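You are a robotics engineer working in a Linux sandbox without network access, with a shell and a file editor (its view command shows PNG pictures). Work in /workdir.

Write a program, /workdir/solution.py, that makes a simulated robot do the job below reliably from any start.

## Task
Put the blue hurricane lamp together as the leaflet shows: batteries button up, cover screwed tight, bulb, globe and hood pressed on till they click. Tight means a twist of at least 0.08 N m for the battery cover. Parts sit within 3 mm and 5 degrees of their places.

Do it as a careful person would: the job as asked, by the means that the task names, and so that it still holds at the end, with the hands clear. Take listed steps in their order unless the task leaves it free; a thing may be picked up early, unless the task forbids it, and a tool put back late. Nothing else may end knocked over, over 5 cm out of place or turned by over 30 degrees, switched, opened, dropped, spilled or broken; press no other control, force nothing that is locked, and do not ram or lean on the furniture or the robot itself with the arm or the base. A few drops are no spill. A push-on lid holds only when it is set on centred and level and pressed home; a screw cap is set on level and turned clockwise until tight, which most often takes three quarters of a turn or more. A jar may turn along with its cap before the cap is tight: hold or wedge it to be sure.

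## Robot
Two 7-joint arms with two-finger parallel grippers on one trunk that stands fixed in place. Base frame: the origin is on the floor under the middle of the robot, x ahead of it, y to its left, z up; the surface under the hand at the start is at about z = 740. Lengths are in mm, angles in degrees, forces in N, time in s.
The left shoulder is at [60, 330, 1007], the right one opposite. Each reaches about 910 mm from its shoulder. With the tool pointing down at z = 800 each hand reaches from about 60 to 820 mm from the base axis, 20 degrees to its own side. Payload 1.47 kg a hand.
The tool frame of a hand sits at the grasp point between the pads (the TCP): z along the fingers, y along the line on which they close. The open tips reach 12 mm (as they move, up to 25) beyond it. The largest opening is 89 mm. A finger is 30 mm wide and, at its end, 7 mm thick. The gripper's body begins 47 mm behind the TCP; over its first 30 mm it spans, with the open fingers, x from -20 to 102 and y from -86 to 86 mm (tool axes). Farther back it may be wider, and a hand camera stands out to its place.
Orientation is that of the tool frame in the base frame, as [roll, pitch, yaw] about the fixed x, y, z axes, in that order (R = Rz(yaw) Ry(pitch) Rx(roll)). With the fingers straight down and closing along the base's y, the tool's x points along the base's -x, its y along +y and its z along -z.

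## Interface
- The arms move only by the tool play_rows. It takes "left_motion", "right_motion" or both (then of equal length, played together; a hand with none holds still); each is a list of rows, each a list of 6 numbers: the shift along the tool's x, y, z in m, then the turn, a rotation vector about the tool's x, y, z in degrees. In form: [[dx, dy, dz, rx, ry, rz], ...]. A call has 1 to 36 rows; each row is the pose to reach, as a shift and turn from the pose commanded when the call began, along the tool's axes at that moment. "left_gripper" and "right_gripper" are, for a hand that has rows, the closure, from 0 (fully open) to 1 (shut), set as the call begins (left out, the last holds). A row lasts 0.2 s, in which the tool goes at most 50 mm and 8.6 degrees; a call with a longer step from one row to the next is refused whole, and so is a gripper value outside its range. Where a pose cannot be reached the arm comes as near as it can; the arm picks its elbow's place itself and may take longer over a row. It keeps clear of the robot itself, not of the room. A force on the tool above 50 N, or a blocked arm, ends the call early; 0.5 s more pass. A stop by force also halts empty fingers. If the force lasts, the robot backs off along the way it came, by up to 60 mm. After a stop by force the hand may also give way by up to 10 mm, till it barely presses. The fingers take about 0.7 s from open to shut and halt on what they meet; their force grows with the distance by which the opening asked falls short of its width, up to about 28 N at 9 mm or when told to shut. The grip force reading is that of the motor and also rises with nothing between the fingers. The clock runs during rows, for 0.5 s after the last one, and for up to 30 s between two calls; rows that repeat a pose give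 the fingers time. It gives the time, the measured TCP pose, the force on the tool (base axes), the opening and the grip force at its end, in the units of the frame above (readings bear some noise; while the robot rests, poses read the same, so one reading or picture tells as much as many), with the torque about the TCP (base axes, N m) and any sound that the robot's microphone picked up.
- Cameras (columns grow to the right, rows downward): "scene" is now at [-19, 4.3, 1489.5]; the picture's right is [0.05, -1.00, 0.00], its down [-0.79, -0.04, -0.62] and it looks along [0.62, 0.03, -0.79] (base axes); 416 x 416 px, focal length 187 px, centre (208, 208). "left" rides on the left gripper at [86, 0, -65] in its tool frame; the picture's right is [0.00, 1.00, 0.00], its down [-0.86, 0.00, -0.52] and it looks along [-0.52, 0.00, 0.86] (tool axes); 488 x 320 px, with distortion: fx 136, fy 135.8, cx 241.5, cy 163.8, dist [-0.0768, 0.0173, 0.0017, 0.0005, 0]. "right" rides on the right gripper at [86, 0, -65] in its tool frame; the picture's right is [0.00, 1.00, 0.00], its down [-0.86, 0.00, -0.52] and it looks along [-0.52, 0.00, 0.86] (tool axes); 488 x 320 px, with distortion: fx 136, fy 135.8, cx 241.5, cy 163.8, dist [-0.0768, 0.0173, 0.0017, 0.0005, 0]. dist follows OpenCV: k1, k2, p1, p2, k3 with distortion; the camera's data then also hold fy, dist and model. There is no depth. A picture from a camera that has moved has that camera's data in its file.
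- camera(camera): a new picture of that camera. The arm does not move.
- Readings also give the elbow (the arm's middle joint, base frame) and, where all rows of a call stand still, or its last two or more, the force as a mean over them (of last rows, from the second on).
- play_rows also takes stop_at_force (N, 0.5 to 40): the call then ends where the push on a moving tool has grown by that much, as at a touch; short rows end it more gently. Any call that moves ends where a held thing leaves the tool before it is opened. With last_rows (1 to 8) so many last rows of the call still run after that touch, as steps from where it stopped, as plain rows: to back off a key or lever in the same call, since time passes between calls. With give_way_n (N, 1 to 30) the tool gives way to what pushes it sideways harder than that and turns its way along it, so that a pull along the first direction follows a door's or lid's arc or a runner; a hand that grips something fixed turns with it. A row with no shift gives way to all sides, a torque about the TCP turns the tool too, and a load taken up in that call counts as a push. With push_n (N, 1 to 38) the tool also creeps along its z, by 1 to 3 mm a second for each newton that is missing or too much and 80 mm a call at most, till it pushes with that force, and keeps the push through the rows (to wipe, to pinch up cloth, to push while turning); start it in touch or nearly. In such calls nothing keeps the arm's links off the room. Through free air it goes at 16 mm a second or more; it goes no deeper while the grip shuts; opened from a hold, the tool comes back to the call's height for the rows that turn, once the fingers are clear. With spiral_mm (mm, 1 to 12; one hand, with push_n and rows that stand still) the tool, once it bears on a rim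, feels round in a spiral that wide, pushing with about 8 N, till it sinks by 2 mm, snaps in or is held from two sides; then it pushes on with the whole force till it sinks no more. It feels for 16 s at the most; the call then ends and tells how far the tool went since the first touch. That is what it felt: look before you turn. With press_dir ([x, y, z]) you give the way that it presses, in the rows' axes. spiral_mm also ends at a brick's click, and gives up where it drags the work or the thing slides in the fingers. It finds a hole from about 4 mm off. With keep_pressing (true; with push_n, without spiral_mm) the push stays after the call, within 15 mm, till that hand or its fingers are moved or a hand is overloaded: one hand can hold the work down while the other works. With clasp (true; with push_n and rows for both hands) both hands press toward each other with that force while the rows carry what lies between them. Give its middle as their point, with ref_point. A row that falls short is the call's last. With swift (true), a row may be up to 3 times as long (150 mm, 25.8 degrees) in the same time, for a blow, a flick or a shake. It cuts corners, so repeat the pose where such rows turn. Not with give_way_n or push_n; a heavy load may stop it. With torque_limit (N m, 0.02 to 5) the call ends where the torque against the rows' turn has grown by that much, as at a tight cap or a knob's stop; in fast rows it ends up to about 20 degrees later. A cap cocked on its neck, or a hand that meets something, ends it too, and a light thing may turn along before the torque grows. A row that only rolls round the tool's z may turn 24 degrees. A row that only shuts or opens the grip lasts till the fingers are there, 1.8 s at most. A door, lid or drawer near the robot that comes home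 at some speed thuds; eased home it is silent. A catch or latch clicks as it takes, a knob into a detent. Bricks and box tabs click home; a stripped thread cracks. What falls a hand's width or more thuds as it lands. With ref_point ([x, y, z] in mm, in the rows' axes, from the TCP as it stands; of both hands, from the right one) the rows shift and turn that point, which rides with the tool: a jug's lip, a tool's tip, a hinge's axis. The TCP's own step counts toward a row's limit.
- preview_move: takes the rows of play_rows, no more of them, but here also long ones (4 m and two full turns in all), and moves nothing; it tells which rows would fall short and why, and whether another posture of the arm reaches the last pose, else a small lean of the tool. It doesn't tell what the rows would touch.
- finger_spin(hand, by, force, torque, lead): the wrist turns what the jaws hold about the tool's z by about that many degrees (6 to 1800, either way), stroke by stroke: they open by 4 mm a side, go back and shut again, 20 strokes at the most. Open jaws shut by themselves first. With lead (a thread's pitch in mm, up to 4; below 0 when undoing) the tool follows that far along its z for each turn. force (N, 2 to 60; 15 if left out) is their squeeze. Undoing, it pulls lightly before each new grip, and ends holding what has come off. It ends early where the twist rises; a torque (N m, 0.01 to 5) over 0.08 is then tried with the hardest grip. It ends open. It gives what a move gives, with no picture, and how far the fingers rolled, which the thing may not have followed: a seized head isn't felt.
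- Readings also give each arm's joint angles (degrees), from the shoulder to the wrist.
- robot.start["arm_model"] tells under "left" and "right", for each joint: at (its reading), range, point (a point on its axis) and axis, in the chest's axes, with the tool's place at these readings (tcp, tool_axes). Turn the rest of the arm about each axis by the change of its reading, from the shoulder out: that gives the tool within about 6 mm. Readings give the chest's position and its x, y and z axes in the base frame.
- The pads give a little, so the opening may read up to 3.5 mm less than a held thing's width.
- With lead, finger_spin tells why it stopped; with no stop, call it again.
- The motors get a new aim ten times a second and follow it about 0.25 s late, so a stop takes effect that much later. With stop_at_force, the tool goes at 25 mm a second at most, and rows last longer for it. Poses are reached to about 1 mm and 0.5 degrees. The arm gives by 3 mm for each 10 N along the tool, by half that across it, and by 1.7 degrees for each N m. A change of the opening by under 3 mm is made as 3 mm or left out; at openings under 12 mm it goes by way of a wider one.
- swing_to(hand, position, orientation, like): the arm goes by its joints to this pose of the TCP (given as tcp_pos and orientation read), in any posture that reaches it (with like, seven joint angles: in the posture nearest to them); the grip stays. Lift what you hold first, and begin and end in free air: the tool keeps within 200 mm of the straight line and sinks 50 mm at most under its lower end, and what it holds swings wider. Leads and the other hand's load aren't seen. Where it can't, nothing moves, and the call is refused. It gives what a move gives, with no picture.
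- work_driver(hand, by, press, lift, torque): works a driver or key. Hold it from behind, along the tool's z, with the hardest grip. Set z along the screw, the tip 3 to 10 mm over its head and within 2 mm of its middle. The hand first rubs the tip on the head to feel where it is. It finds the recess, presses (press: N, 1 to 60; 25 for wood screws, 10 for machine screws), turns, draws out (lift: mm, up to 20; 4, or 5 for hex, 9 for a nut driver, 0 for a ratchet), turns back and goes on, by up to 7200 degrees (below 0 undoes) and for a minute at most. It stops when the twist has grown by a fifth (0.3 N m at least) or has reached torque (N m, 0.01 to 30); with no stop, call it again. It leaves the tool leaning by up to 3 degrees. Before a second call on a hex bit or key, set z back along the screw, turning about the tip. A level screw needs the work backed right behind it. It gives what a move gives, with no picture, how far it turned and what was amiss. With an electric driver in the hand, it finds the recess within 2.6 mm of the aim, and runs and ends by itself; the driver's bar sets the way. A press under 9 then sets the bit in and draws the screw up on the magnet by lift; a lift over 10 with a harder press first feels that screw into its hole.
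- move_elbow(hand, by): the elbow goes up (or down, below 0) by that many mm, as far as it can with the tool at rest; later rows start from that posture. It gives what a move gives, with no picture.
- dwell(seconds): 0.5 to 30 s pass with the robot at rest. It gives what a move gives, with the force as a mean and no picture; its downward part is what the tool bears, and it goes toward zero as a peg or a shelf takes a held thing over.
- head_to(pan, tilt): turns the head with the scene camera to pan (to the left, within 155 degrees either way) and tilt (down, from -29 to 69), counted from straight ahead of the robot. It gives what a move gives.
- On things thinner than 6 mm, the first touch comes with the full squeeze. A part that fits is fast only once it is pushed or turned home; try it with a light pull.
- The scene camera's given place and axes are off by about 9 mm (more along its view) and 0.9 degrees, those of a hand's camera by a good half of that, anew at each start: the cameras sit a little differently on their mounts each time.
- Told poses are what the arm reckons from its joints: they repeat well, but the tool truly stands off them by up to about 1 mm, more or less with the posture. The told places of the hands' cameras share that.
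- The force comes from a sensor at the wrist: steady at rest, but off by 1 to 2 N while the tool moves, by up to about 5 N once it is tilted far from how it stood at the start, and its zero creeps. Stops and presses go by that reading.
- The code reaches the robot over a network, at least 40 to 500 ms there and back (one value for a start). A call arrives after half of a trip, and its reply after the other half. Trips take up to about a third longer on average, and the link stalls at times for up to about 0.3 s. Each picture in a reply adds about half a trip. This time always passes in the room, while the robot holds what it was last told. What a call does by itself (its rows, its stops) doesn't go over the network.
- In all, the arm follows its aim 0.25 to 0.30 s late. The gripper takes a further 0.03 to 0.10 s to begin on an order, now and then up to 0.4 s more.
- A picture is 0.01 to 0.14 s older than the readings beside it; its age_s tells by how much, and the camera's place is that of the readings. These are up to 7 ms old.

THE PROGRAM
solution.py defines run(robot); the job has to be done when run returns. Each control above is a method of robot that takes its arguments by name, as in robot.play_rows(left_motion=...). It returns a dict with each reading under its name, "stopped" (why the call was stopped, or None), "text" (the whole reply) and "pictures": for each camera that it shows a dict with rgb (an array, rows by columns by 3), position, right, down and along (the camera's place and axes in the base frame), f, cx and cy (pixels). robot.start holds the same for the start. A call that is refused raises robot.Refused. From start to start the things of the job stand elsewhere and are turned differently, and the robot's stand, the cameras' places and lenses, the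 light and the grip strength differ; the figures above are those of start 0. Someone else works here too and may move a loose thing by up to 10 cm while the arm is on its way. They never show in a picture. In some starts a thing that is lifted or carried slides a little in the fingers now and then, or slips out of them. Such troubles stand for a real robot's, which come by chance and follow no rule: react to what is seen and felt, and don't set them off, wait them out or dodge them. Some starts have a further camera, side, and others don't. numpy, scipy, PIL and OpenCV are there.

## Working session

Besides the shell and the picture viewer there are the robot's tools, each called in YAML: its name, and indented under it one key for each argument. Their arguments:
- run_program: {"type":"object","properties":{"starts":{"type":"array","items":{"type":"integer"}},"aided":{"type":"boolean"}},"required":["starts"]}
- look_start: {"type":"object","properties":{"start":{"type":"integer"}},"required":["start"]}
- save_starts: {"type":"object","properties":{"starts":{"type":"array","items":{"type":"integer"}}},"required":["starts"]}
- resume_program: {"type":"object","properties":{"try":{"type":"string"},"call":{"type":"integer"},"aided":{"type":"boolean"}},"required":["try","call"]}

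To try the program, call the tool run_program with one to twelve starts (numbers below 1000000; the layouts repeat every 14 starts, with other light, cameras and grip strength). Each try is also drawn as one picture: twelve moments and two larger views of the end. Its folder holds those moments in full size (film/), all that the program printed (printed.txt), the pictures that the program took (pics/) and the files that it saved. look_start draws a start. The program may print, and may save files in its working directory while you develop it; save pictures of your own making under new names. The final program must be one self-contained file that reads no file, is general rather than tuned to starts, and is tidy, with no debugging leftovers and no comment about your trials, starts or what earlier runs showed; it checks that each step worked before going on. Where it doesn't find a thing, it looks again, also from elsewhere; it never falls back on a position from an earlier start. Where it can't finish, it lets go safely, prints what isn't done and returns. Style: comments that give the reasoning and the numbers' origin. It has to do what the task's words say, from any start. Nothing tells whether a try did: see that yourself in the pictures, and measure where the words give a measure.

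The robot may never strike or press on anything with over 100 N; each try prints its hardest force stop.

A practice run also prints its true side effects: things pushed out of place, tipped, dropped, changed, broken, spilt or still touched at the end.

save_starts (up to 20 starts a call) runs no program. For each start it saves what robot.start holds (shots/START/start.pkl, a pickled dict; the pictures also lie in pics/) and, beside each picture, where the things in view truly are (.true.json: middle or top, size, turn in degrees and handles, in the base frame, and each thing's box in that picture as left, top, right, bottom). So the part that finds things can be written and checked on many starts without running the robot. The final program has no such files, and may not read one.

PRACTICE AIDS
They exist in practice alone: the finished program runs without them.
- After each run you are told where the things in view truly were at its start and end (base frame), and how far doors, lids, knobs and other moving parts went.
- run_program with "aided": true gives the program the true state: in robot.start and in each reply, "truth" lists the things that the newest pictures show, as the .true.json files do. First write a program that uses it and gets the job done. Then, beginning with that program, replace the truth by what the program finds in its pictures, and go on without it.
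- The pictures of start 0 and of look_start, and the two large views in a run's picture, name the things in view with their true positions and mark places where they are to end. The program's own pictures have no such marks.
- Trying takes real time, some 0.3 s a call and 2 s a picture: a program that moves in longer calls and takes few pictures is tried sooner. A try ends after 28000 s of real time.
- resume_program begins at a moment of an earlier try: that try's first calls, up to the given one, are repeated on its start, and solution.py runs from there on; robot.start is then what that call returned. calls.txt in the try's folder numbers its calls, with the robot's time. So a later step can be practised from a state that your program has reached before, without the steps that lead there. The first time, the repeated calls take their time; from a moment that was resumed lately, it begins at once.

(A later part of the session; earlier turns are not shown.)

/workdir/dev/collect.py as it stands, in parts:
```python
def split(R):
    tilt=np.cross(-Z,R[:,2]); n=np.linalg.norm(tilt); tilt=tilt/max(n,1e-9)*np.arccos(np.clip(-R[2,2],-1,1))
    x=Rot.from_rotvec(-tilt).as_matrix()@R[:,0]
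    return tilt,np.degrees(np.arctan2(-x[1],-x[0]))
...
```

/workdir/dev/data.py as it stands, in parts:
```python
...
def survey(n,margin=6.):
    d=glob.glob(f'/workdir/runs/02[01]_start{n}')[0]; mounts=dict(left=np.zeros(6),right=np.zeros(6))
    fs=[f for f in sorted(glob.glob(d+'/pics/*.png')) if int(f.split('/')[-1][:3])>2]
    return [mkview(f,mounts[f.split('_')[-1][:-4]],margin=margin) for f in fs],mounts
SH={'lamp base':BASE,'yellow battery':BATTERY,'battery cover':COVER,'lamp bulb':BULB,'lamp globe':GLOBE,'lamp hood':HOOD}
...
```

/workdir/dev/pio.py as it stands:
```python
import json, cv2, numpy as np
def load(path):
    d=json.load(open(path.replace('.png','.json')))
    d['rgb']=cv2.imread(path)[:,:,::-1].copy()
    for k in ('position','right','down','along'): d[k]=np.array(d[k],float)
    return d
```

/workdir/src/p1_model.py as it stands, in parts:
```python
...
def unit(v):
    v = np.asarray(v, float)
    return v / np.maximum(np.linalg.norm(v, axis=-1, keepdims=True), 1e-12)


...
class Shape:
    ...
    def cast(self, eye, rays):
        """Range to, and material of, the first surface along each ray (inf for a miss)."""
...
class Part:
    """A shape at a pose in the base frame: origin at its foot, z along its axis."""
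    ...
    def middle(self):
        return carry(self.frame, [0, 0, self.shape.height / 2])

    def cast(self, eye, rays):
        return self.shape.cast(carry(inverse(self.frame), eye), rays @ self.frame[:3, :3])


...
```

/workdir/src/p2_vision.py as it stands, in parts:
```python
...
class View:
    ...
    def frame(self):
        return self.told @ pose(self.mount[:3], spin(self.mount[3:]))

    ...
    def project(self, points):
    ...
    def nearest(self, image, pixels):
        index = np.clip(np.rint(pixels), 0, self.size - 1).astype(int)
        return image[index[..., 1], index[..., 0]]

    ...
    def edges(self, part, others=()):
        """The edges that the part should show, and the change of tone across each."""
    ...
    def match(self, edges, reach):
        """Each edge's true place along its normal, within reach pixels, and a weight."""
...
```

```bash
cd /workdir/dev && cat > t3.py <<'EOF'
from data import *
import pickle, collections
ref=pickle.load(open('ref.pkl','rb')); S={s.name:s for s in SH.values()}
acc=collections.defaultdict(list); tones=collections.defaultdict(list); woods=[]
for n in range(14,28):
    views,mounts=survey(n,3); m0,pp=ref[n]; parts=[Part(S[a],b) for a,b in pp]
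    w=[]
    for v in views:
        v.mount=m0[v.name[4:]].copy(); fit([v],[],others=parts,reaches=()) 
        raw=np.log(v.colour+.06*np.median(v.colour)+1)@TONE_AXES.T; w.append((raw-v.tone)[0,0])
        ys,xs=np.mgrid[0:320:2,0:488:2]; px=np.c_[xs.ravel(),ys.ravel()].astype(float)
        flat=cv2.undistortPoints(((px-v.centre)/v.focal)[:,None],np.eye(3),v.lens)[:,0]; rays=unit(np.c_[flat,np.ones(len(flat))])@v.frame[:3,:3].T
        lab=np.full(len(px),-1); best=np.full(len(px),np.inf); eye=v.frame[:3,3]
        hit=eye+rays*((740-eye[2])/rays[:,2])[:,None]; lab[(rays[:,2]<0)&(hit[:,0]>330)&(hit[:,0]<730)&(hit[:,1]>-200)&(hit[:,1]<450)]=0
        for i,p in enumerate(parts):
            k=np.where(np.linalg.norm(np.cross(rays,p.middle-eye),axis=1)<70)[0]
            t,m=p.cast(eye,rays[k]); ok=t<best[k]; best[k[ok]]=t[ok]; lab[k[ok]]=m[ok]+10*(1+list(S).index(p.shape.name))
        lab=lab.reshape(xs.shape); lab[np.isfinite(v.free[::2,::2])]=-1
        inner=(ndimage.minimum_filter(lab,3)==ndimage.maximum_filter(lab,3))
        for l in np.unique(lab[inner]):
            if l>=0: x=v.tone[::2,::2][inner&(lab==l)]; tones[l].append(x[np.random.randint(len(x),size=60)])
        if v.tool[2,3]>1000: continue
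        for g in (0.5,1,2.2):
            c=v.colour; v.colour=cv2.GaussianBlur((100*(v.rgb/100.)**g).astype(np.float32),(0,0),.6)
            for p in parts:
                e=v.edges(p,parts)
                if len(e.points)<6: continue
                d,wt=v.match(e,2); sg=np.sign(v.nearest(v.tone,e.pixels+1.5*e.normals)[:,0]-v.nearest(v.tone,e.pixels-1.5*e.normals)[:,0])
                out=np.sign(((e.pixels-v.project(p.middle[None]))*e.normals).sum(1)); low=e.points[:,2]<743
                acc[g,p.shape.name].append(np.c_[d*sg,d*out,low,abs(d)][wt>.3])
            v.colour=c
    w=np.array(w); print(n,w[:6].mean(0),w[:6].std(0),w[6:].mean(0),w[6:].std(0))
for k in sorted(acc):
    a=np.vstack(acc[k]); print(k,f'toward bright {np.median(a[:,0]):.2f} outward foot {np.median(a[a[:,2]>0,1]) if a[:,2].any() else 0:.2f} rest {np.median(a[a[:,2]==0,1]):.2f} abs {np.median(a[:,3]):.2f}')
for l in sorted(tones):
    x=np.vstack(tones[l]); print((['-']+list(S))[l//10],'WOOD BLUE DARK BLACK YELLOW PALE'.split()[l%10],len(x),*np.percentile(x,[2,50,98],axis=0).T)
EOF
python3 t3.py
```

```text
14 [ 2.81 -0.6   0.03] [0.04 0.01 0.  ] [ 2.71 -0.61  0.04] [0.03 0.03 0.01]
15 [ 2.68 -0.56  0.04] [0.04 0.01 0.  ] [ 2.6  -0.5   0.07] [0.03 0.02 0.01]
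16 [ 2.74 -0.53  0.07] [0.05 0.01 0.  ] [ 2.72 -0.53  0.09] [0.03 0.03 0.01]
17 [ 2.69 -0.64  0.07] [0.04 0.01 0.  ] [ 2.67 -0.66  0.04] [0.03 0.03 0.01]
18 [ 2.7  -0.6   0.06] [0.05 0.   0.  ] [ 2.76 -0.48  0.08] [0.04 0.03 0.01]
19 [ 2.74 -0.53  0.07] [0.03 0.01 0.  ] [ 2.73 -0.63  0.05] [0.03 0.03 0.01]
20 [ 2.71 -0.56  0.05] [0.05 0.01 0.  ] [ 2.61 -0.59  0.08] [0.03 0.03 0.01]
21 [ 2.66 -0.5   0.07] [0.04 0.01 0.  ] [ 2.65 -0.59  0.08] [0.04 0.02 0.01]
22 [ 2.63 -0.54  0.07] [0.04 0.01 0.  ] [ 2.67 -0.5   0.08] [0.04 0.02 0.01]
23 [ 2.86 -0.55  0.06] [0.05 0.01 0.  ] [ 2.75 -0.53  0.06] [0.03 0.03 0.01]
24 [ 2.71 -0.57  0.08] [0.05 0.01 0.  ] [ 2.72 -0.57  0.08] [0.05 0.03 0.01]
25 [ 2.77 -0.53  0.09] [0.04 0.01 0.  ] [ 2.75 -0.57  0.07] [0.03 0.03 0.01]
26 [ 2.74 -0.56  0.08] [0.04 0.01 0.  ] [ 2.66 -0.55  0.09] [0.03 0.03 0.01]
27 [ 2.83 -0.55  0.07] [0.04 0.01 0.  ] [ 2.75 -0.56  0.08] [0.05 0.02 0.01]
(0.5, 'base') toward bright -0.34 outward foot -0.33 rest -0.20 abs 0.46
(0.5, 'battery') toward bright -0.30 outward foot -0.50 rest -0.24 abs 0.43
(0.5, 'bulb') toward bright -0.02 outward foot -0.47 rest 0.04 abs 0.26
(0.5, 'cover') toward bright -0.18 outward foot -0.07 rest -0.04 abs 0.37
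(0.5, 'globe') toward bright -0.10 outward foot -0.19 rest -0.03 abs 0.29
(0.5, 'hood') toward bright -0.13 outward foot -0.14 rest -0.10 abs 0.26
(1, 'base') toward bright -0.16 outward foot -0.16 rest -0.09 abs 0.38
(1, 'battery') toward bright -0.15 outward foot -0.24 rest -0.17 abs 0.35
(1, 'bulb') toward bright 0.07 outward foot -0.52 rest -0.05 abs 0.25
(1, 'cover') toward bright -0.07 outward foot 0.01 rest 0.01 abs 0.32
(1, 'globe') toward bright -0.01 outward foot -0.17 rest -0.09 abs 0.27
(1, 'hood') toward bright -0.01 outward foot -0.05 rest 0.01 abs 0.22
(2.2, 'base') toward bright 0.10 outward foot 0.08 rest 0.07 abs 0.36
(2.2, 'battery') toward bright 0.08 outward foot -0.10 rest -0.09 abs 0.36
(2.2, 'bulb') toward bright 0.27 outward foot -0.75 rest -0.26 abs 0.36
(2.2, 'cover') toward bright 0.14 outward foot 0.16 rest 0.08 abs 0.33
(2.2, 'globe') toward bright 0.20 outward foot -0.17 rest -0.22 abs 0.35
(2.2, 'hood') toward bright 0.25 outward foot 0.16 rest 0.25 abs 0.33
- WOOD 10080 [-0.24 -0.02  0.14] [-0.11 -0.    0.23] [-0.07  0.    0.07]
base BLUE 9480 [-0.57 -0.3  -0.06] [0.95 1.37 1.71] [-0.17  0.02  0.21]
base DARK 8880 [-0.68 -0.39 -0.26] [0.6  0.68 0.87] [-0.13 -0.07 -0.01]
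base BLACK 8520 [-1.49 -1.1  -0.52] [0.54 0.72 1.84] [-0.3  -0.06  0.27]
base PALE 2160 [-0.14  0.1   0.4 ] [0.6  0.63 0.68] [-0.09 -0.06 -0.02]
battery DARK 5640 [-0.8  -0.64  0.11] [-0.05  0.32  0.6 ] [-0.24 -0.1   0.04]
battery YELLOW 9240 [-0.6  -0.35 -0.13] [-1.52 -1.2  -0.78] [0.75 1.15 1.46]
battery PALE 8640 [-0.02  0.24  0.48] [0.56 0.62 0.69] [-0.08 -0.05 -0.01]
cover BLUE 8580 [-0.58 -0.29 -0.04] [1.01 1.42 1.7 ] [-0.1   0.07  0.23]
cover DARK 7140 [-0.93 -0.51 -0.27] [0.62 0.73 0.95] [-0.17 -0.07  0.02]
cover BLACK 2400 [-1.5  -1.07 -0.75] [0.52 0.67 0.84] [-0.28 -0.09  0.11]
cover PALE 1080 [-0.53 -0.04  0.43] [0.59 0.76 1.45] [-0.09 -0.05  0.12]
bulb PALE 7320 [0.06 0.33 0.45] [0.43 0.52 0.64] [-0.06  0.01  0.06]
globe DARK 4620 [-0.79 -0.39  0.29] [0.44 0.68 0.82] [-0.16 -0.07  0.03]
globe PALE 8340 [0.05 0.29 0.42] [0.53 0.69 0.79] [-0.06 -0.01  0.03]
hood BLUE 8520 [-0.39 -0.22 -0.05] [1.17 1.42 1.68] [-0.04  0.07  0.24]
hood DARK 7920 [-0.85 -0.49 -0.3 ] [0.57 0.69 0.94] [-0.18 -0.07 -0.  ]
```

```bash
cd /workdir && ls -la . src dev && cat src/p1_model.py
```

```text
.:
total 56
drwxr-xr-x  9 agent agent 4096 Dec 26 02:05 .
drwxr-xr-x 22 root  root  4096 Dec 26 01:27 ..
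drwxr-xr-x  2 agent agent 4096 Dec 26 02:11 dev
-rw-r--r--  1 agent agent  803 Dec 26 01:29 mont.py
drwxr-xr-x  2 agent agent 4096 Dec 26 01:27 pics
drwxr-xr-x 33 agent agent 4096 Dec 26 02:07 runs
drwxr-xr-x 36 agent agent 4096 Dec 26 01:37 shots
-rw-r--r--  1 agent agent 4959 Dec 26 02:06 solution.py
drwxr-xr-x  2 agent agent 4096 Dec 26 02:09 src
drwxr-xr-x  3 agent agent 4096 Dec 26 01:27 start0
-rw-r--r--  1 agent agent  772 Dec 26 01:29 survey.py
drwxr-xr-x  2 agent agent 4096 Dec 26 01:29 view

dev:
total 140
drwxr-xr-x 2 agent agent  4096 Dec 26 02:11 .
drwxr-xr-x 9 agent agent  4096 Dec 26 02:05 ..
-rw-r--r-- 1 agent agent  1962 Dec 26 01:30 base0.py
-rw-r--r-- 1 agent agent  2899 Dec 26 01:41 base1.py
-rw-r--r-- 1 agent agent  1960 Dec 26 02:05 collect.py
-rw-r--r-- 1 agent agent  5628 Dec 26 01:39 core0.py
-rw-r--r-- 1 agent agent  2158 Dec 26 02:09 data.py
-rw-r--r-- 1 agent agent  1242 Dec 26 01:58 e10.py
-rw-r--r-- 1 agent agent   887 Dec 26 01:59 e11.py
-rw-r--r-- 1 agent agent   383 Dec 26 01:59 e12.py
-rw-r--r-- 1 agent agent   810 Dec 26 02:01 e13.py
-rw-r--r-- 1 agent agent  1515 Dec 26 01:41 e3.py
-rw-r--r-- 1 agent agent   788 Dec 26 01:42 e4.py
-rw-r--r-- 1 agent agent   679 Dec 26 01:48 e5.py
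-rw-r--r-- 1 agent agent  2711 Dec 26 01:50 e6.py
-rw-r--r-- 1 agent agent   809 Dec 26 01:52 e7.py
-rw-r--r-- 1 agent agent  1872 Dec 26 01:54 e8.py
-rw-r--r-- 1 agent agent   584 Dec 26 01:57 e9.py
-rw-r--r-- 1 agent agent  1674 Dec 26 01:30 explore1.py
-rw-r--r-- 1 agent agent  1817 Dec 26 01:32 explore2.py
-rw-r--r-- 1 agent agent  8552 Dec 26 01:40 geomfit.py
-rw-r--r-- 1 agent agent   234 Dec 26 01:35 pio.py
-rw-r--r-- 1 agent agent  1669 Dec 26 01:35 rect.py
-rw-r--r-- 1 agent agent 20944 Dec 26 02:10 ref.pkl
-rw-r--r-- 1 agent agent  1025 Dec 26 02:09 t1.py
-rw-r--r-- 1 agent agent  1932 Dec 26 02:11 t2.py
-rw-r--r-- 1 agent agent  2607 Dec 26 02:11 t3.py

src:
total 32
drwxr-xr-x 2 agent agent  4096 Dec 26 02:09 .
drwxr-xr-x 9 agent agent  4096 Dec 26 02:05 ..
-rw-r--r-- 1 agent agent  9089 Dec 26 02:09 p1_model.py
-rw-r--r-- 1 agent agent 11122 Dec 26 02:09 p2_vision.py
import itertools
from collections import namedtuple

import cv2
import numpy as np
from scipy import ndimage
from scipy.spatial.transform import Rotation

# ------------------------------------------------------------------------------ poses

TABLE = 740.0
UP = np.array([0.0, 0.0, 1.0])


def unit(v):
    v = np.asarray(v, float)
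    return v / np.maximum(np.linalg.norm(v, axis=-1, keepdims=True), 1e-12)


def spin(degrees):
    """The rotation matrix of a rotation vector."""
    return Rotation.from_rotvec(np.array(degrees, float), degrees=True).as_matrix()


def rotvec(matrix):
    return Rotation.from_matrix(matrix).as_rotvec(degrees=True)


def pose(position, rotation=np.eye(3)):
    result = np.eye(4)
    result[:3, :3], result[:3, 3] = rotation, position
    return result


def inverse(frame):
    return pose(-frame[:3, :3].T @ frame[:3, 3], frame[:3, :3].T)


def carry(frame, points):
    return np.asarray(points, float) @ frame[:3, :3].T + frame[:3, 3]


def shifted(frame, by):
    """The frame moved along the base's axes."""
    return pose(frame[:3, 3] + by, frame[:3, :3])


def bearing(v):
    return np.degrees(np.arctan2(v[1], v[0]))


def wrap(degrees):
    return (degrees + 180) % 360 - 180


def lean(axis):
    """How far a direction is from straight up, in degrees."""
    return np.degrees(np.arccos(np.clip(axis[2], -1, 1)))


# ------------------------------------------------------------------------------ the parts

WOOD, BLUE, DARK, BLACK, YELLOW, PALE, UNKNOWN = range(7)


class Shape:
    """A body made of turned pieces. A piece is the (x, y) of its axis and a profile of
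    (radius, height, material from here to the next point), from the foot up."""

    def __init__(self, name, pieces, holes=()):
        self.name, self.holes = name, holes
        self.pieces = [(at, np.array(profile, float)) for at, profile in pieces]
        self.cones = np.array([(*at, *a[:2], *b[:2], a[2]) for at, profile in self.pieces
                               for a, b in zip(profile, profile[1:])])
        self.radius = self.cones[:, 2].max()
        self.height = self.cones[:, 3].max()
        ring = np.exp(2j * np.pi * np.arange(16) / 16)
        self.hull = np.array([(x + r * q.real, y + r * q.imag, z)
                              for x, y, r, z in self.cones[:, :4] for q in ring])

    def joined(self, other, at):
        """This shape with another one standing on it, foot at the given place."""
        added = [(at[:2], profile + (0, at[2], 0)) for _, profile in other.pieces]
        return Shape(self.name, self.pieces + added, self.holes)

    def cast(self, eye, rays):
        """Range to, and material of, the first surface along each ray (inf for a miss)."""
        x, y, r0, z0, r1, z1, material = self.cones.T
        x, y = eye[0] - x, eye[1] - y
        dx, dy, dz = rays.T[..., None]
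        flat = z0 == z1
        slope = (r1 - r0) / np.where(flat, 1, z1 - z0)
        r_eye = r0 + slope * (eye[2] - z0)
        a = dx * dx + dy * dy - (slope * dz) ** 2
        b = x * dx + y * dy - r_eye * slope * dz
        with np.errstate(invalid="ignore", divide="ignore"):
            t = (z0 - eye[2]) / dz
            r = np.hypot(x + t * dx, y + t * dy)
            hit = flat & (t > 0) & ((r - r0) * (r - r1) <= 0)
            for hx, hy, hr, hz in self.holes:
                hit &= (z0 != hz) | (np.hypot(eye[0] - hx + t * dx, eye[1] - hy + t * dy) > hr)
            first = np.where(hit, t, np.inf)
            root = np.sqrt(b * b - a * (x * x + y * y - r_eye * r_eye))
            for t in ((-b - root) / a, (-b + root) / a):
                z = eye[2] + t * dz
                hit = ~flat & (t > 0) & (t < first) & ((z - z0) * (z - z1) <= 0)
                first = np.where(hit, t, first)
        return first.min(1), material[first.argmin(1)].astype(int)

    def outline(self, eye, step):
        """Points and tangents of the contours and changes of material seen from the eye."""
        found = []
        for (x, y), profile in self.pieces:
            r, z, material = profile.T
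            dr, dz = np.diff(r), np.diff(z)
            toward = np.arctan2(eye[1] - y, eye[0] - x)
            # Stretch k faces the eye at an angle where across[k] cos(angle - toward) > along[k].
            across = dz * np.hypot(eye[0] - x, eye[1] - y)
            along = dr * (eye[2] - z[:-1]) + dz * r[:-1]
            for k in range(len(r)):
                angle = np.linspace(0, 2 * np.pi, int(2 * np.pi * r[k] / step), endpoint=False)
                if 0 < k < len(r) - 1:
                    below, above = (across[j] * np.cos(angle - toward) > along[j]
                                    for j in (k - 1, k))
                    angle = angle[(below != above) | below & (material[k] != material[k - 1])]
                c, s, o = np.cos(angle), np.sin(angle), 0 * angle
                found.append([x + r[k] * c, y + r[k] * s, z[k] + o, -s, c, o])
                if k < len(r) - 1 and abs(along[k]) < abs(across[k]):
                    count = round(np.hypot(dr[k], dz[k]) / step)
                    t = (np.arange(count) + 0.5) / max(count, 1)
                    for side in (-1, 1):
                        angle = toward + side * np.arccos(along[k] / across[k])
                        c, s, o, radius = np.cos(angle), np.sin(angle), 0 * t, r[k] + t * dr[k]
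                        found.append([x + radius * c, y + radius * s, z[k] + t * dz[k],
                                      dr[k] * c + o, dr[k] * s + o, dz[k] + o])
        found = np.hstack(found).T
        return found[:, :3], unit(found[:, 3:])


def turned(name, *profile):
    return Shape(name, [((0, 0), profile)])


# The parts' profiles in mm, measured in calibrated close-up pictures of them.
WELLS = [np.array([21.9 * np.cos(a), 21.9 * np.sin(a), 7.0]) for a in np.radians([0, 120, 240])]
BASE = Shape("base",
             [((0, 0), [(0, 0, BLUE), (55, 0, BLUE), (55, 11, BLUE), (48.8, 28, BLUE),
                        (42.4, 28, DARK), (42.4, 40, DARK), (0, 40, DARK)])]
             + [(well[:2], [(17, 40, BLACK), (17, 7, BLACK), (6.2, 7, PALE), (0, 7, PALE)])
                for well in WELLS],
             holes=[(*well[:2], 17, 40) for well in WELLS])
BATTERY = turned("battery", (0, 0, PALE), (16.4, 0, YELLOW), (16.4, 40, DARK),
                 (16.4, 57.5, PALE), (15.5, 59.5, PALE), (0, 59.5, PALE))
COVER = turned("cover", (0, 0, BLUE), (47.9, 0, BLUE), (47.1, 39, BLUE), (43, 43, BLUE),
               (33.8, 43, PALE), (33.8, 50, PALE), (30.5, 50, DARK), (30.5, 43, BLUE),
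               (15.1, 43, DARK), (15.1, 66, DARK), (6.2, 66, BLACK), (6.2, 54, BLACK),
               (0, 54, BLACK))
BULB = turned("bulb", (0, 0, PALE), (5, 0, PALE), (5, 11.5, PALE), (10.6, 11.5, PALE),
              (10.6, 25, PALE), (11.6, 35.5, PALE), (9.1, 45.5, PALE), (3.2, 50, PALE),
              (0, 51, PALE))
GLOBE = turned("globe", (0, 8, PALE), (26, 8, DARK), (26, 0, DARK), (29, 0, DARK),
               (29, 14.4, PALE), (29, 85, PALE), (0, 85, PALE))
HOOD = turned("hood", (0, 0, BLUE), (41.8, 0, BLUE), (41.8, 7, BLUE), (35.3, 12, BLUE),
              (28.3, 16, BLUE), (20.5, 20, BLUE), (14.5, 22, DARK), (14.5, 41, DARK),
              (16.7, 41, DARK), (16.7, 43.5, DARK), (8, 47, DARK), (0, 47, DARK))


class Part:
    """A shape at a pose in the base frame: origin at its foot, z along its axis."""

    def __init__(self, shape, frame):
        self.shape, self.frame = shape, frame

    @classmethod
    def resting(cls, shape, place, heading, tilt):
        """On the table with its middle over the place, leaning toward the heading."""
        rotation = spin(UP * heading) @ spin([0, tilt, 0])
        foot = np.append(place[:2], 0) - rotation[:, 2] * shape.height / 2
        foot[2] = TABLE - (shape.hull @ rotation[2]).min()
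        return cls(shape, pose(foot, rotation))

    @property
    def axis(self):
        return self.frame[:3, 2]

    @property
    def middle(self):
        return carry(self.frame, [0, 0, self.shape.height / 2])

    def cast(self, eye, rays):
        return self.shape.cast(carry(inverse(self.frame), eye), rays @ self.frame[:3, :3])


# ------------------------------------------------------------------------------ the hand

FULL_OPENING = 88.8


def fingertip(width):
    """How far the tips reach beyond the TCP: they swing on 55 mm links, 12 mm when open."""
    return np.sqrt(55 ** 2 - (35.5 - (FULL_OPENING - width) / 2) ** 2) - 30


def hand_boxes(width):
    """Boxes (low corner, high corner) in the tool frame that hold the hand."""
    tip, face = fingertip(width), width / 2
    finger = np.array([[(-15, face, tip - 15), (15, face + 7, tip)],
                       [(-15, face, tip - 45), (15, face + 13, tip - 15)],
                       [(-17, face, tip - 65), (17, face + 30, tip - 40)],
                       [(-20, 0, -80), (20, face + 45, tip - 60)]])
    body = [[(-36, -50, -160), (36, 50, -47)], [(-40, -40, -250), (40, 40, -160)],
            [(30, -16, -120), (104, 16, -60)]]
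    return np.concatenate([finger, np.sort(finger * (1, -1, 1), axis=1), body])
```

```bash
cd /workdir && cat src/p2_vision.py && cat dev/data.py dev/t1.py dev/collect.py
```

```text
# ------------------------------------------------------------------------------ pictures

# A tone is (brightness, blue against red, green against both) on a log scale, so that
# exposure and colour cast drop out of any difference between two tones.
TONE_AXES = np.array([[0.2, 0.2, 0.2], [-1.0, 0.0, 1.0], [-1.0, 2.0, -1.0]], np.float32)
# Each material's usual tone less that of the table's wood, in the order of their numbers.
TONES = np.array([[0, 0, 0], [-0.3, 1.6, 0.1], [-0.6, 0.8, 0], [-0.9, 0.8, 0],
                  [-0.1, -0.7, 0.7], [0.2, 0.8, 0], [0, 0, 0]])
Edges = namedtuple("Edges", "points pixels normals contrast")


class View:
    """One picture from a hand camera. mount is the hand's estimate of how its camera sits
    off the told place: a shift (mm) and a turn (degrees) in the camera's axes."""

    def __init__(self, picture, tool, width, mount, margin=2.0):
        axes = np.transpose([picture[key] for key in ("right", "down", "along")])
        self.told = pose(picture["position"], spin(rotvec(axes)))
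        self.tool, self.mount = tool, mount
        self.focal = np.array([picture["f"], picture.get("fy", picture["f"])])
        self.centre = np.array([picture["cx"], picture["cy"]])
        self.lens = np.array(picture.get("dist", [0] * 5), float)
        self.colour = cv2.GaussianBlur(picture["rgb"].astype(np.float32), (0, 0), 0.6)
        self.size = np.array(self.colour.shape[1::-1])
        self.free = self.free_range(width, margin)
        # The offset tames the grain of near-black pixels. Wood is what the table mostly shows.
        tone = np.log(self.colour + 0.06 * np.median(self.colour) + 1) @ TONE_AXES.T
        reddish = tone[(tone[..., 1] < -0.4) & np.isinf(self.free)]
        self.tone = tone - (np.median(reddish, axis=0) if len(reddish) else 0)

    @property
    def frame(self):
        return self.told @ pose(self.mount[:3], spin(self.mount[3:]))

    def free_range(self, width, margin):
        """For each pixel, the range at which the hand itself gets in the way."""
        columns, rows = self.size // 2
        pixels = (np.mgrid[:rows, :columns][::-1].reshape(2, -1).T * 2 + 0.5 - self.centre)
        flat = cv2.undistortPoints((pixels / self.focal)[:, None], np.eye(3), self.lens)[:, 0]
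        camera = inverse(self.tool) @ self.frame
        rays = unit(np.c_[flat, np.ones(len(flat))]) @ camera[:3, :3].T + 1e-9
        free = np.full(len(rays), np.inf)
        for box in hand_boxes(width)[:-1]:
            low, high = ((corner - camera[:3, 3]) / rays
                         for corner in box + [[-margin], [margin]])
            near, far = np.minimum(low, high).max(1), np.maximum(low, high).min(1)
            free = np.where((0 < near) & (near < far), np.minimum(free, near), free)
        free = ndimage.minimum_filter(free.reshape(rows, columns), 3)
        return free.repeat(2, 0).repeat(2, 1)

    def project(self, points):
        frame = self.frame
        local = (points - frame[:3, 3]) @ frame[:3, :3]
        # The picture's corners lie about 3 out; clipping keeps the lens polynomial sane.
        x, y = np.clip(local[..., :2] / np.maximum(local[..., 2:], 1e-3), -4, 4).T
        k1, k2, p1, p2, k3 = self.lens
        r2 = x * x + y * y
        gain = 1 + r2 * (k1 + r2 * (k2 + r2 * k3))
        return np.array([x * gain + 2 * p1 * x * y + p2 * (r2 + 2 * x * x),
                         y * gain + 2 * p2 * x * y + p1 * (r2 + 2 * y * y)]).T * self.focal + self.centre

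    def shows(self, points, pixels):
        """Which points are in the picture and not behind the hand."""
        inside = ((pixels > 3) & (pixels < self.size - 4)).all(-1)
        ranges = np.linalg.norm(points - self.frame[:3, 3], axis=-1)
        return inside & (ranges < self.nearest(self.free, pixels))

    def nearest(self, image, pixels):
        index = np.clip(np.rint(pixels), 0, self.size - 1).astype(int)
        return image[index[..., 1], index[..., 0]]

    def smooth(self, image, pixels):
        return cv2.remap(image, pixels.astype(np.float32), None, cv2.INTER_CUBIC,
                         borderMode=cv2.BORDER_REPLICATE)

    def gradients(self, edges):
        """How many pixels each edge point moves along its normal per mm along x, y and z."""
        moved = self.project(edges.points + 0.1 * np.eye(3)[:, None]) - edges.pixels
        return (moved * edges.normals).sum(-1).T / 0.1

    def edges(self, part, others=()):
        """The edges that the part should show, and the change of tone across each."""
        eye = self.frame[:3, 3]
        per_pixel = np.linalg.norm(eye - part.middle) / self.focal[0]
        points, tangents = part.shape.outline(carry(inverse(part.frame), eye), 2.5 * per_pixel)
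        points, tangents = carry(part.frame, points), tangents @ part.frame[:3, :3].T
        pixels = self.project(points)
        keep = self.shows(points, pixels)
        points, tangents, pixels = points[keep], tangents[keep], pixels[keep]
        normals = unit(self.project(points + 0.1 * tangents) - pixels)[:, ::-1] * (1, -1)
        # Three rays per point: at it, and a pixel and a half to either side.
        sight = points - eye
        aside = unit(np.cross(tangents, sight))
        rate = ((self.project(points + 0.1 * aside) - pixels) * normals).sum(1) / 0.1
        aside *= 1.5 / np.where(abs(rate) < 1e-3, 1e-3, rate)[:, None]
        rays = unit(np.vstack([sight, sight - aside, sight + aside]))
        ranges, material = part.cast(eye, rays)
        own = np.isfinite(ranges)
        # Rays that run nearly level end on the leaflet or in the room, not on the table.
        material[~own] = np.where(rays[~own, 2] < -0.3, WOOD, UNKNOWN)
        for other in others:
            offset = other.middle - eye
            if other is part or not (np.linalg.norm(np.cross(rays, offset), axis=1)
                                     < np.hypot(other.shape.radius, other.shape.height / 2)).any():
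                continue
            other_ranges, other_material = other.cast(eye, rays)
            nearer = other_ranges < ranges
            ranges[nearer], material[nearer] = other_ranges[nearer], other_material[nearer]
            own[nearer] = False
        _, before, after = material.reshape(3, -1)
        keep = ((ranges[:len(points)] > np.linalg.norm(sight, axis=1) - 2.5)
                & (before != after) & own.reshape(3, -1)[1:].any(0))
        known = (before != UNKNOWN) & (after != UNKNOWN)
        contrast = unit(TONES[after] - TONES[before]) * known[:, None]
        return Edges(points[keep], pixels[keep], normals[keep], contrast[keep])

    def likeness(self, edges, pixels):
        """From -1 to 1: is there an edge of the expected kind at these pixels (edge, try, 2)?"""
        across = 1.5 * edges.normals[:, None]
        change = self.nearest(self.tone, pixels + across) - self.nearest(self.tone, pixels - across)
        size = np.linalg.norm(change, axis=-1)
        along = np.where(edges.contrast.any(1)[:, None],
                         (change * edges.contrast[:, None]).sum(-1), 0.6 * size)
        return along / np.hypot(size, 0.2)

    def match(self, edges, reach):
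        """Each edge's true place along its normal, within reach pixels, and a weight."""
        steps = np.arange(-reach - 1, reach + 1.1, 0.5)
        pixels = edges.pixels[:, None] + steps[:, None] * edges.normals[:, None]
        colours = self.smooth(self.colour, pixels)
        slope = np.linalg.norm(colours[:, 2:] - colours[:, :-2], axis=2)
        left, middle, right = slope[:, :-2], slope[:, 1:-1], slope[:, 2:]
        steps = steps[2:-2]
        merit = (np.maximum(self.likeness(edges, pixels[:, 2:-2]), 0)
                 * ((middle >= left) & (middle > right)) * middle / (middle + 4))
        best = np.arange(len(merit)), (merit * np.exp(-(steps / reach) ** 2)).argmax(1)
        bend = np.minimum(left[best] - 2 * middle[best] + right[best], -1e-6)
        peak = np.clip((left[best] - right[best]) / bend / 2, -1, 1)
        return steps[best[1]] + 0.5 * peak, merit[best]


# ------------------------------------------------------------------------------ fitting

# How freely a fit may shift (mm) and turn (degrees) a part that rests on the table, in the
# base's axes, and a camera on its mount (the task gives about 5 mm and half a degree).
ON_TABLE = np.array([30, 30, 0.5, 0.3, 0.3, 30])
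MOUNT_PLAY = np.array([5, 5, 5, 0.8, 0.8, 0.8])


def fit(views, parts, others=(), reaches=(6, 4, 3, 2, 2), play=None, mounts=()):
    """Moves the parts, and the given camera mounts, until the edges that they should show
    lie on the pictures' edges (Gauss-Newton). play maps a part to (axes, freedom in them)."""
    anchors = [(part.middle, part.frame[:3, :3].copy()) for part in parts]
    size = 6 * (len(parts) + len(mounts))
    blocks = [slice(i, i + 6) for i in range(0, size, 6)]
    for reach in reaches:
        normal, pull = np.zeros((size, size)), np.zeros(size)
        for view, (part, block) in itertools.product(views, zip(parts, blocks)):
            edges = view.edges(part, [*parts, *others])
            if len(edges.points) < 6:
                continue
            miss, merit = view.match(edges, reach)
            weight = merit / (1 + (3 * miss / reach) ** 2) / 0.6 ** 2
            shift = view.gradients(edges)
            rates = np.zeros((len(miss), size))
            rates[:, block] = np.c_[shift, np.radians(np.cross(edges.points - part.middle, shift))]
            for mount, mount_block in zip(mounts, blocks[len(parts):]):
                if mount is view.mount:
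                    axes, eye = view.frame[:3, :3], view.frame[:3, 3]
                    turn = np.radians(np.cross(edges.points - eye, shift))
                    rates[:, mount_block] = -np.c_[shift @ axes, turn @ axes]
            normal += rates.T @ (rates * weight[:, None])
            pull += rates.T @ (weight * miss)
        for part, block, (middle, rotation) in zip(parts, blocks, anchors):
            axes, freedom = (play or {}).get(part, (np.eye(3), ON_TABLE))
            axes = np.kron(np.eye(2), axes) / freedom
            strayed = np.r_[part.middle - middle, rotvec(part.frame[:3, :3] @ rotation.T)]
            normal[block, block] += axes @ axes.T
            pull[block] -= axes @ axes.T @ strayed
        for mount, block in zip(mounts, blocks[len(parts):]):
            normal[block, block] += np.diag(MOUNT_PLAY ** -2.0)
            pull[block] -= mount / MOUNT_PLAY ** 2
        steps = np.linalg.solve(normal, pull).reshape(-1, 6)
        for part, step in zip(parts, steps):
            middle = part.middle
            part.frame = pose(middle + step[:3], spin(step[3:])) @ pose(-middle) @ part.frame
        for mount, step in zip(mounts, steps[len(parts):]):
            mount += step


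def agreement(views, part, others=()):
    """How much of the part's outline the pictures bear out (0 where they hardly show it)."""
    scores = [np.zeros(8)]
    for view in views:
        edges = view.edges(part, others)
        scores.append(view.likeness(edges, edges.pixels[:, None])[:, 0])
    return np.concatenate(scores).mean()
import glob, json, re, sys, time, numpy as np, cv2
sys.path.insert(0,'/workdir/dev')
from pio import load
ns={}
for f in sorted(glob.glob('/workdir/src/p[123]*.py')): exec(compile(open(f).read(),f,'exec'),globals())
np.set_printoptions(precision=2,suppress=True,linewidth=200)
CAM=pose([86,0,-65],spin(rotvec(np.array([[0,1,0],unit([-.856,0,-.517]),unit([-.517,0,.856])]).T)))
def mkview(path,mount,width=88.8,margin=2.):
    pic=load(path); axes=np.transpose([pic[k] for k in('right','down','along')])
    tool=pose(pic['position'],spin(rotvec(axes)))@inverse(CAM)
    v=View(pic,tool,width,mount,margin); v.name=path.split('/')[-1][:-4]; v.rgb=pic['rgb']; return v
def survey(n,margin=6.):
    d=glob.glob(f'/workdir/runs/02[01]_start{n}')[0]; mounts=dict(left=np.zeros(6),right=np.zeros(6))
    fs=[f for f in sorted(glob.glob(d+'/pics/*.png')) if int(f.split('/')[-1][:3])>2]
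    return [mkview(f,mounts[f.split('_')[-1][:-4]],margin=margin) for f in fs],mounts
SH={'lamp base':BASE,'yellow battery':BATTERY,'battery cover':COVER,'lamp bulb':BULB,'lamp globe':GLOBE,'lamp hood':HOOD}
def truth(n):
    out={}
    for f in glob.glob(f'/workdir/shots/{n%14}/pics/*.true.json')+glob.glob(f'/workdir/shots/{n%14+14}/pics/*.true.json'):
        t=json.load(open(f)); t=t.get('things',t) if isinstance(t,dict) else t
        for o in t:
            if o['name'] in SH: out[o['name'],round(o['centre'][0]/5),round(o['centre'][1]/5)]=o
    return list(out.values())
def draw(v,parts,sc=2,others=()):
    im=(255*(v.rgb/255.)**.75).astype(np.uint8)[:,:,::-1].copy(); im[np.isfinite(v.free)]=im[np.isfinite(v.free)]*np.array([.8,1,.8])+[0,20,0]
    im=cv2.resize(im,None,fx=sc,fy=sc,interpolation=cv2.INTER_CUBIC)
    for p in parts:
        e=v.edges(p,[*parts,*others])
        for q in (e.pixels+.5)*sc-.5: im[int(np.clip(q[1]+.5,0,im.shape[0]-1)),int(np.clip(q[0]+.5,0,im.shape[1]-1))]=(0,0,255)
    cv2.putText(im,v.name,(3,12),0,.4,(0,255,255)); return im
def sheet(ims,cols,out='/workdir/view/a.png'):
    ims=list(ims)
    while len(ims)%cols: ims.append(ims[0]*0)
    cv2.imwrite(out,np.vstack([np.hstack(ims[i:i+cols]) for i in range(0,len(ims),cols)]))
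from data import *
import pickle
res={}
for n in range(14,28):
    t0=time.time(); views,mounts=survey(n); parts=[]; tr=truth(n)
    for o in tr:
        s=SH[o['name']]
        if o['tilt']<10: parts.append(Part.resting(s,o['centre'],o['yaw']+90,0)); parts[-1].o=o
    fit(views,parts,reaches=(8,8,6,6,4,4,3,2,2),mounts=list(mounts.values()))
    for o in tr:
        if o['tilt']>10:
            s=SH[o['name']]
            c=[Part.resting(s,o['centre'],h,o['tilt']) for h in range(0,360,10)]
            p=max(c,key=lambda p:agreement(views,p,parts)); p.o=o; parts.append(p)
    fit(views,parts,reaches=(4,3,2,2),mounts=list(mounts.values()))
    print(n,f'{time.time()-t0:.0f}s',mounts['left'],mounts['right'])
    print('   ',' '.join(f"{p.shape.name[:4]} {agreement(views,p,parts):.2f} {np.round(p.middle[:2]-p.o['centre'][:2],1)}" for p in parts))
    res[n]=(mounts,[(p.shape.name,p.frame) for p in parts])
    if n==20: sheet([draw(v,parts) for v in views[3:9]],2)
pickle.dump(res,open('/workdir/dev/ref.pkl','wb'))
def split(R):
    tilt=np.cross(-Z,R[:,2]); n=np.linalg.norm(tilt); tilt=tilt/max(n,1e-9)*np.arccos(np.clip(-R[2,2],-1,1))
    x=Rot.from_rotvec(-tilt).as_matrix()@R[:,0]
    return tilt,np.degrees(np.arctan2(-x[1],-x[0]))
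def wrap(a): return (a+180)%360-180
def goto(b,h,p,R):
    side=1 if h=='left' else -1; S=np.array([60,330*side,1007.])
    def az(p,R): d=p-247*R[:,2]-S; return np.degrees(np.arctan2(d[1],d[0]))
    p=np.array(p,float); p0,R0=b.cmd[h]; t0,y0=split(R0); t1,y1=split(R)
    j7=b.last[h+'_joint angles'][6]*side
    w0=j7+wrap(y0-180-az(p0,R0)-j7); w1=wrap(y1-180-az(p,R)); dy=w1+az(p,R)-w0-az(p0,R0)
    n=int(max(np.linalg.norm(p-p0)/45,(abs(dy)+np.degrees(np.linalg.norm(t1-t0)))/8))+1
    poses=[(p0+(p-p0)*s,Rot.from_rotvec(t0+(t1-t0)*s).as_matrix()@down(y0+dy*s)) for s in np.linspace(0,1,n+1)[1:]]
    for i in range(0,n,35):
        c,C=b.cmd[h]; ch=poses[i:i+35]
        rows=[list(np.r_[C.T@(q-c)/1000,Rot.from_matrix(C.T@Q).as_rotvec(degrees=True)]) for q,Q in ch]
        rep=b.r.play_rows(**{h+'_motion':rows+rows[-1:]}); b.cmd[h]=ch[-1]; b.upd(rep,h,f'tw {w1:.0f}')
        if 'out of reach' in rep['text'] or rep['stopped']: b.cmd[h]=b.pose(h); break
def run(robot):
    b=Bot(robot); L,Rt='left','right'
    park={L:([380,480,1090],down(90)),Rt:([380,-330,1090],down(-90))}
    for h in (L,Rt):
        b.snap(h)
    for h in (L,Rt):
        try: b.swing(h,*park[h],like=[0,0,0,110,0,70,-90])
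        except robot.Refused as e: print('REFUSED',h,e); goto(b,h,*park[h])
    views={L:[(600,220,1060,30,10),(520,120,1060,110,10),(580,380,1060,260,10),(540,300,930,300,15),(500,180,930,150,10),(540,200,930,40,15)],
           Rt:[(560,-90,1060,-15,10),(480,40,1060,-110,10),(620,-150,1060,110,10),(540,-60,930,90,15),(500,40,930,-120,10),(540,-40,930,-10,15)]}
    for h in (L,Rt):
        for x,y,z,yaw,pitch in views[h]:
            goto(b,h,[x,y,z],down(yaw,pitch)); b.snap(h)
        b.by(h,[0,0,120]); goto(b,h,*park[h])
```

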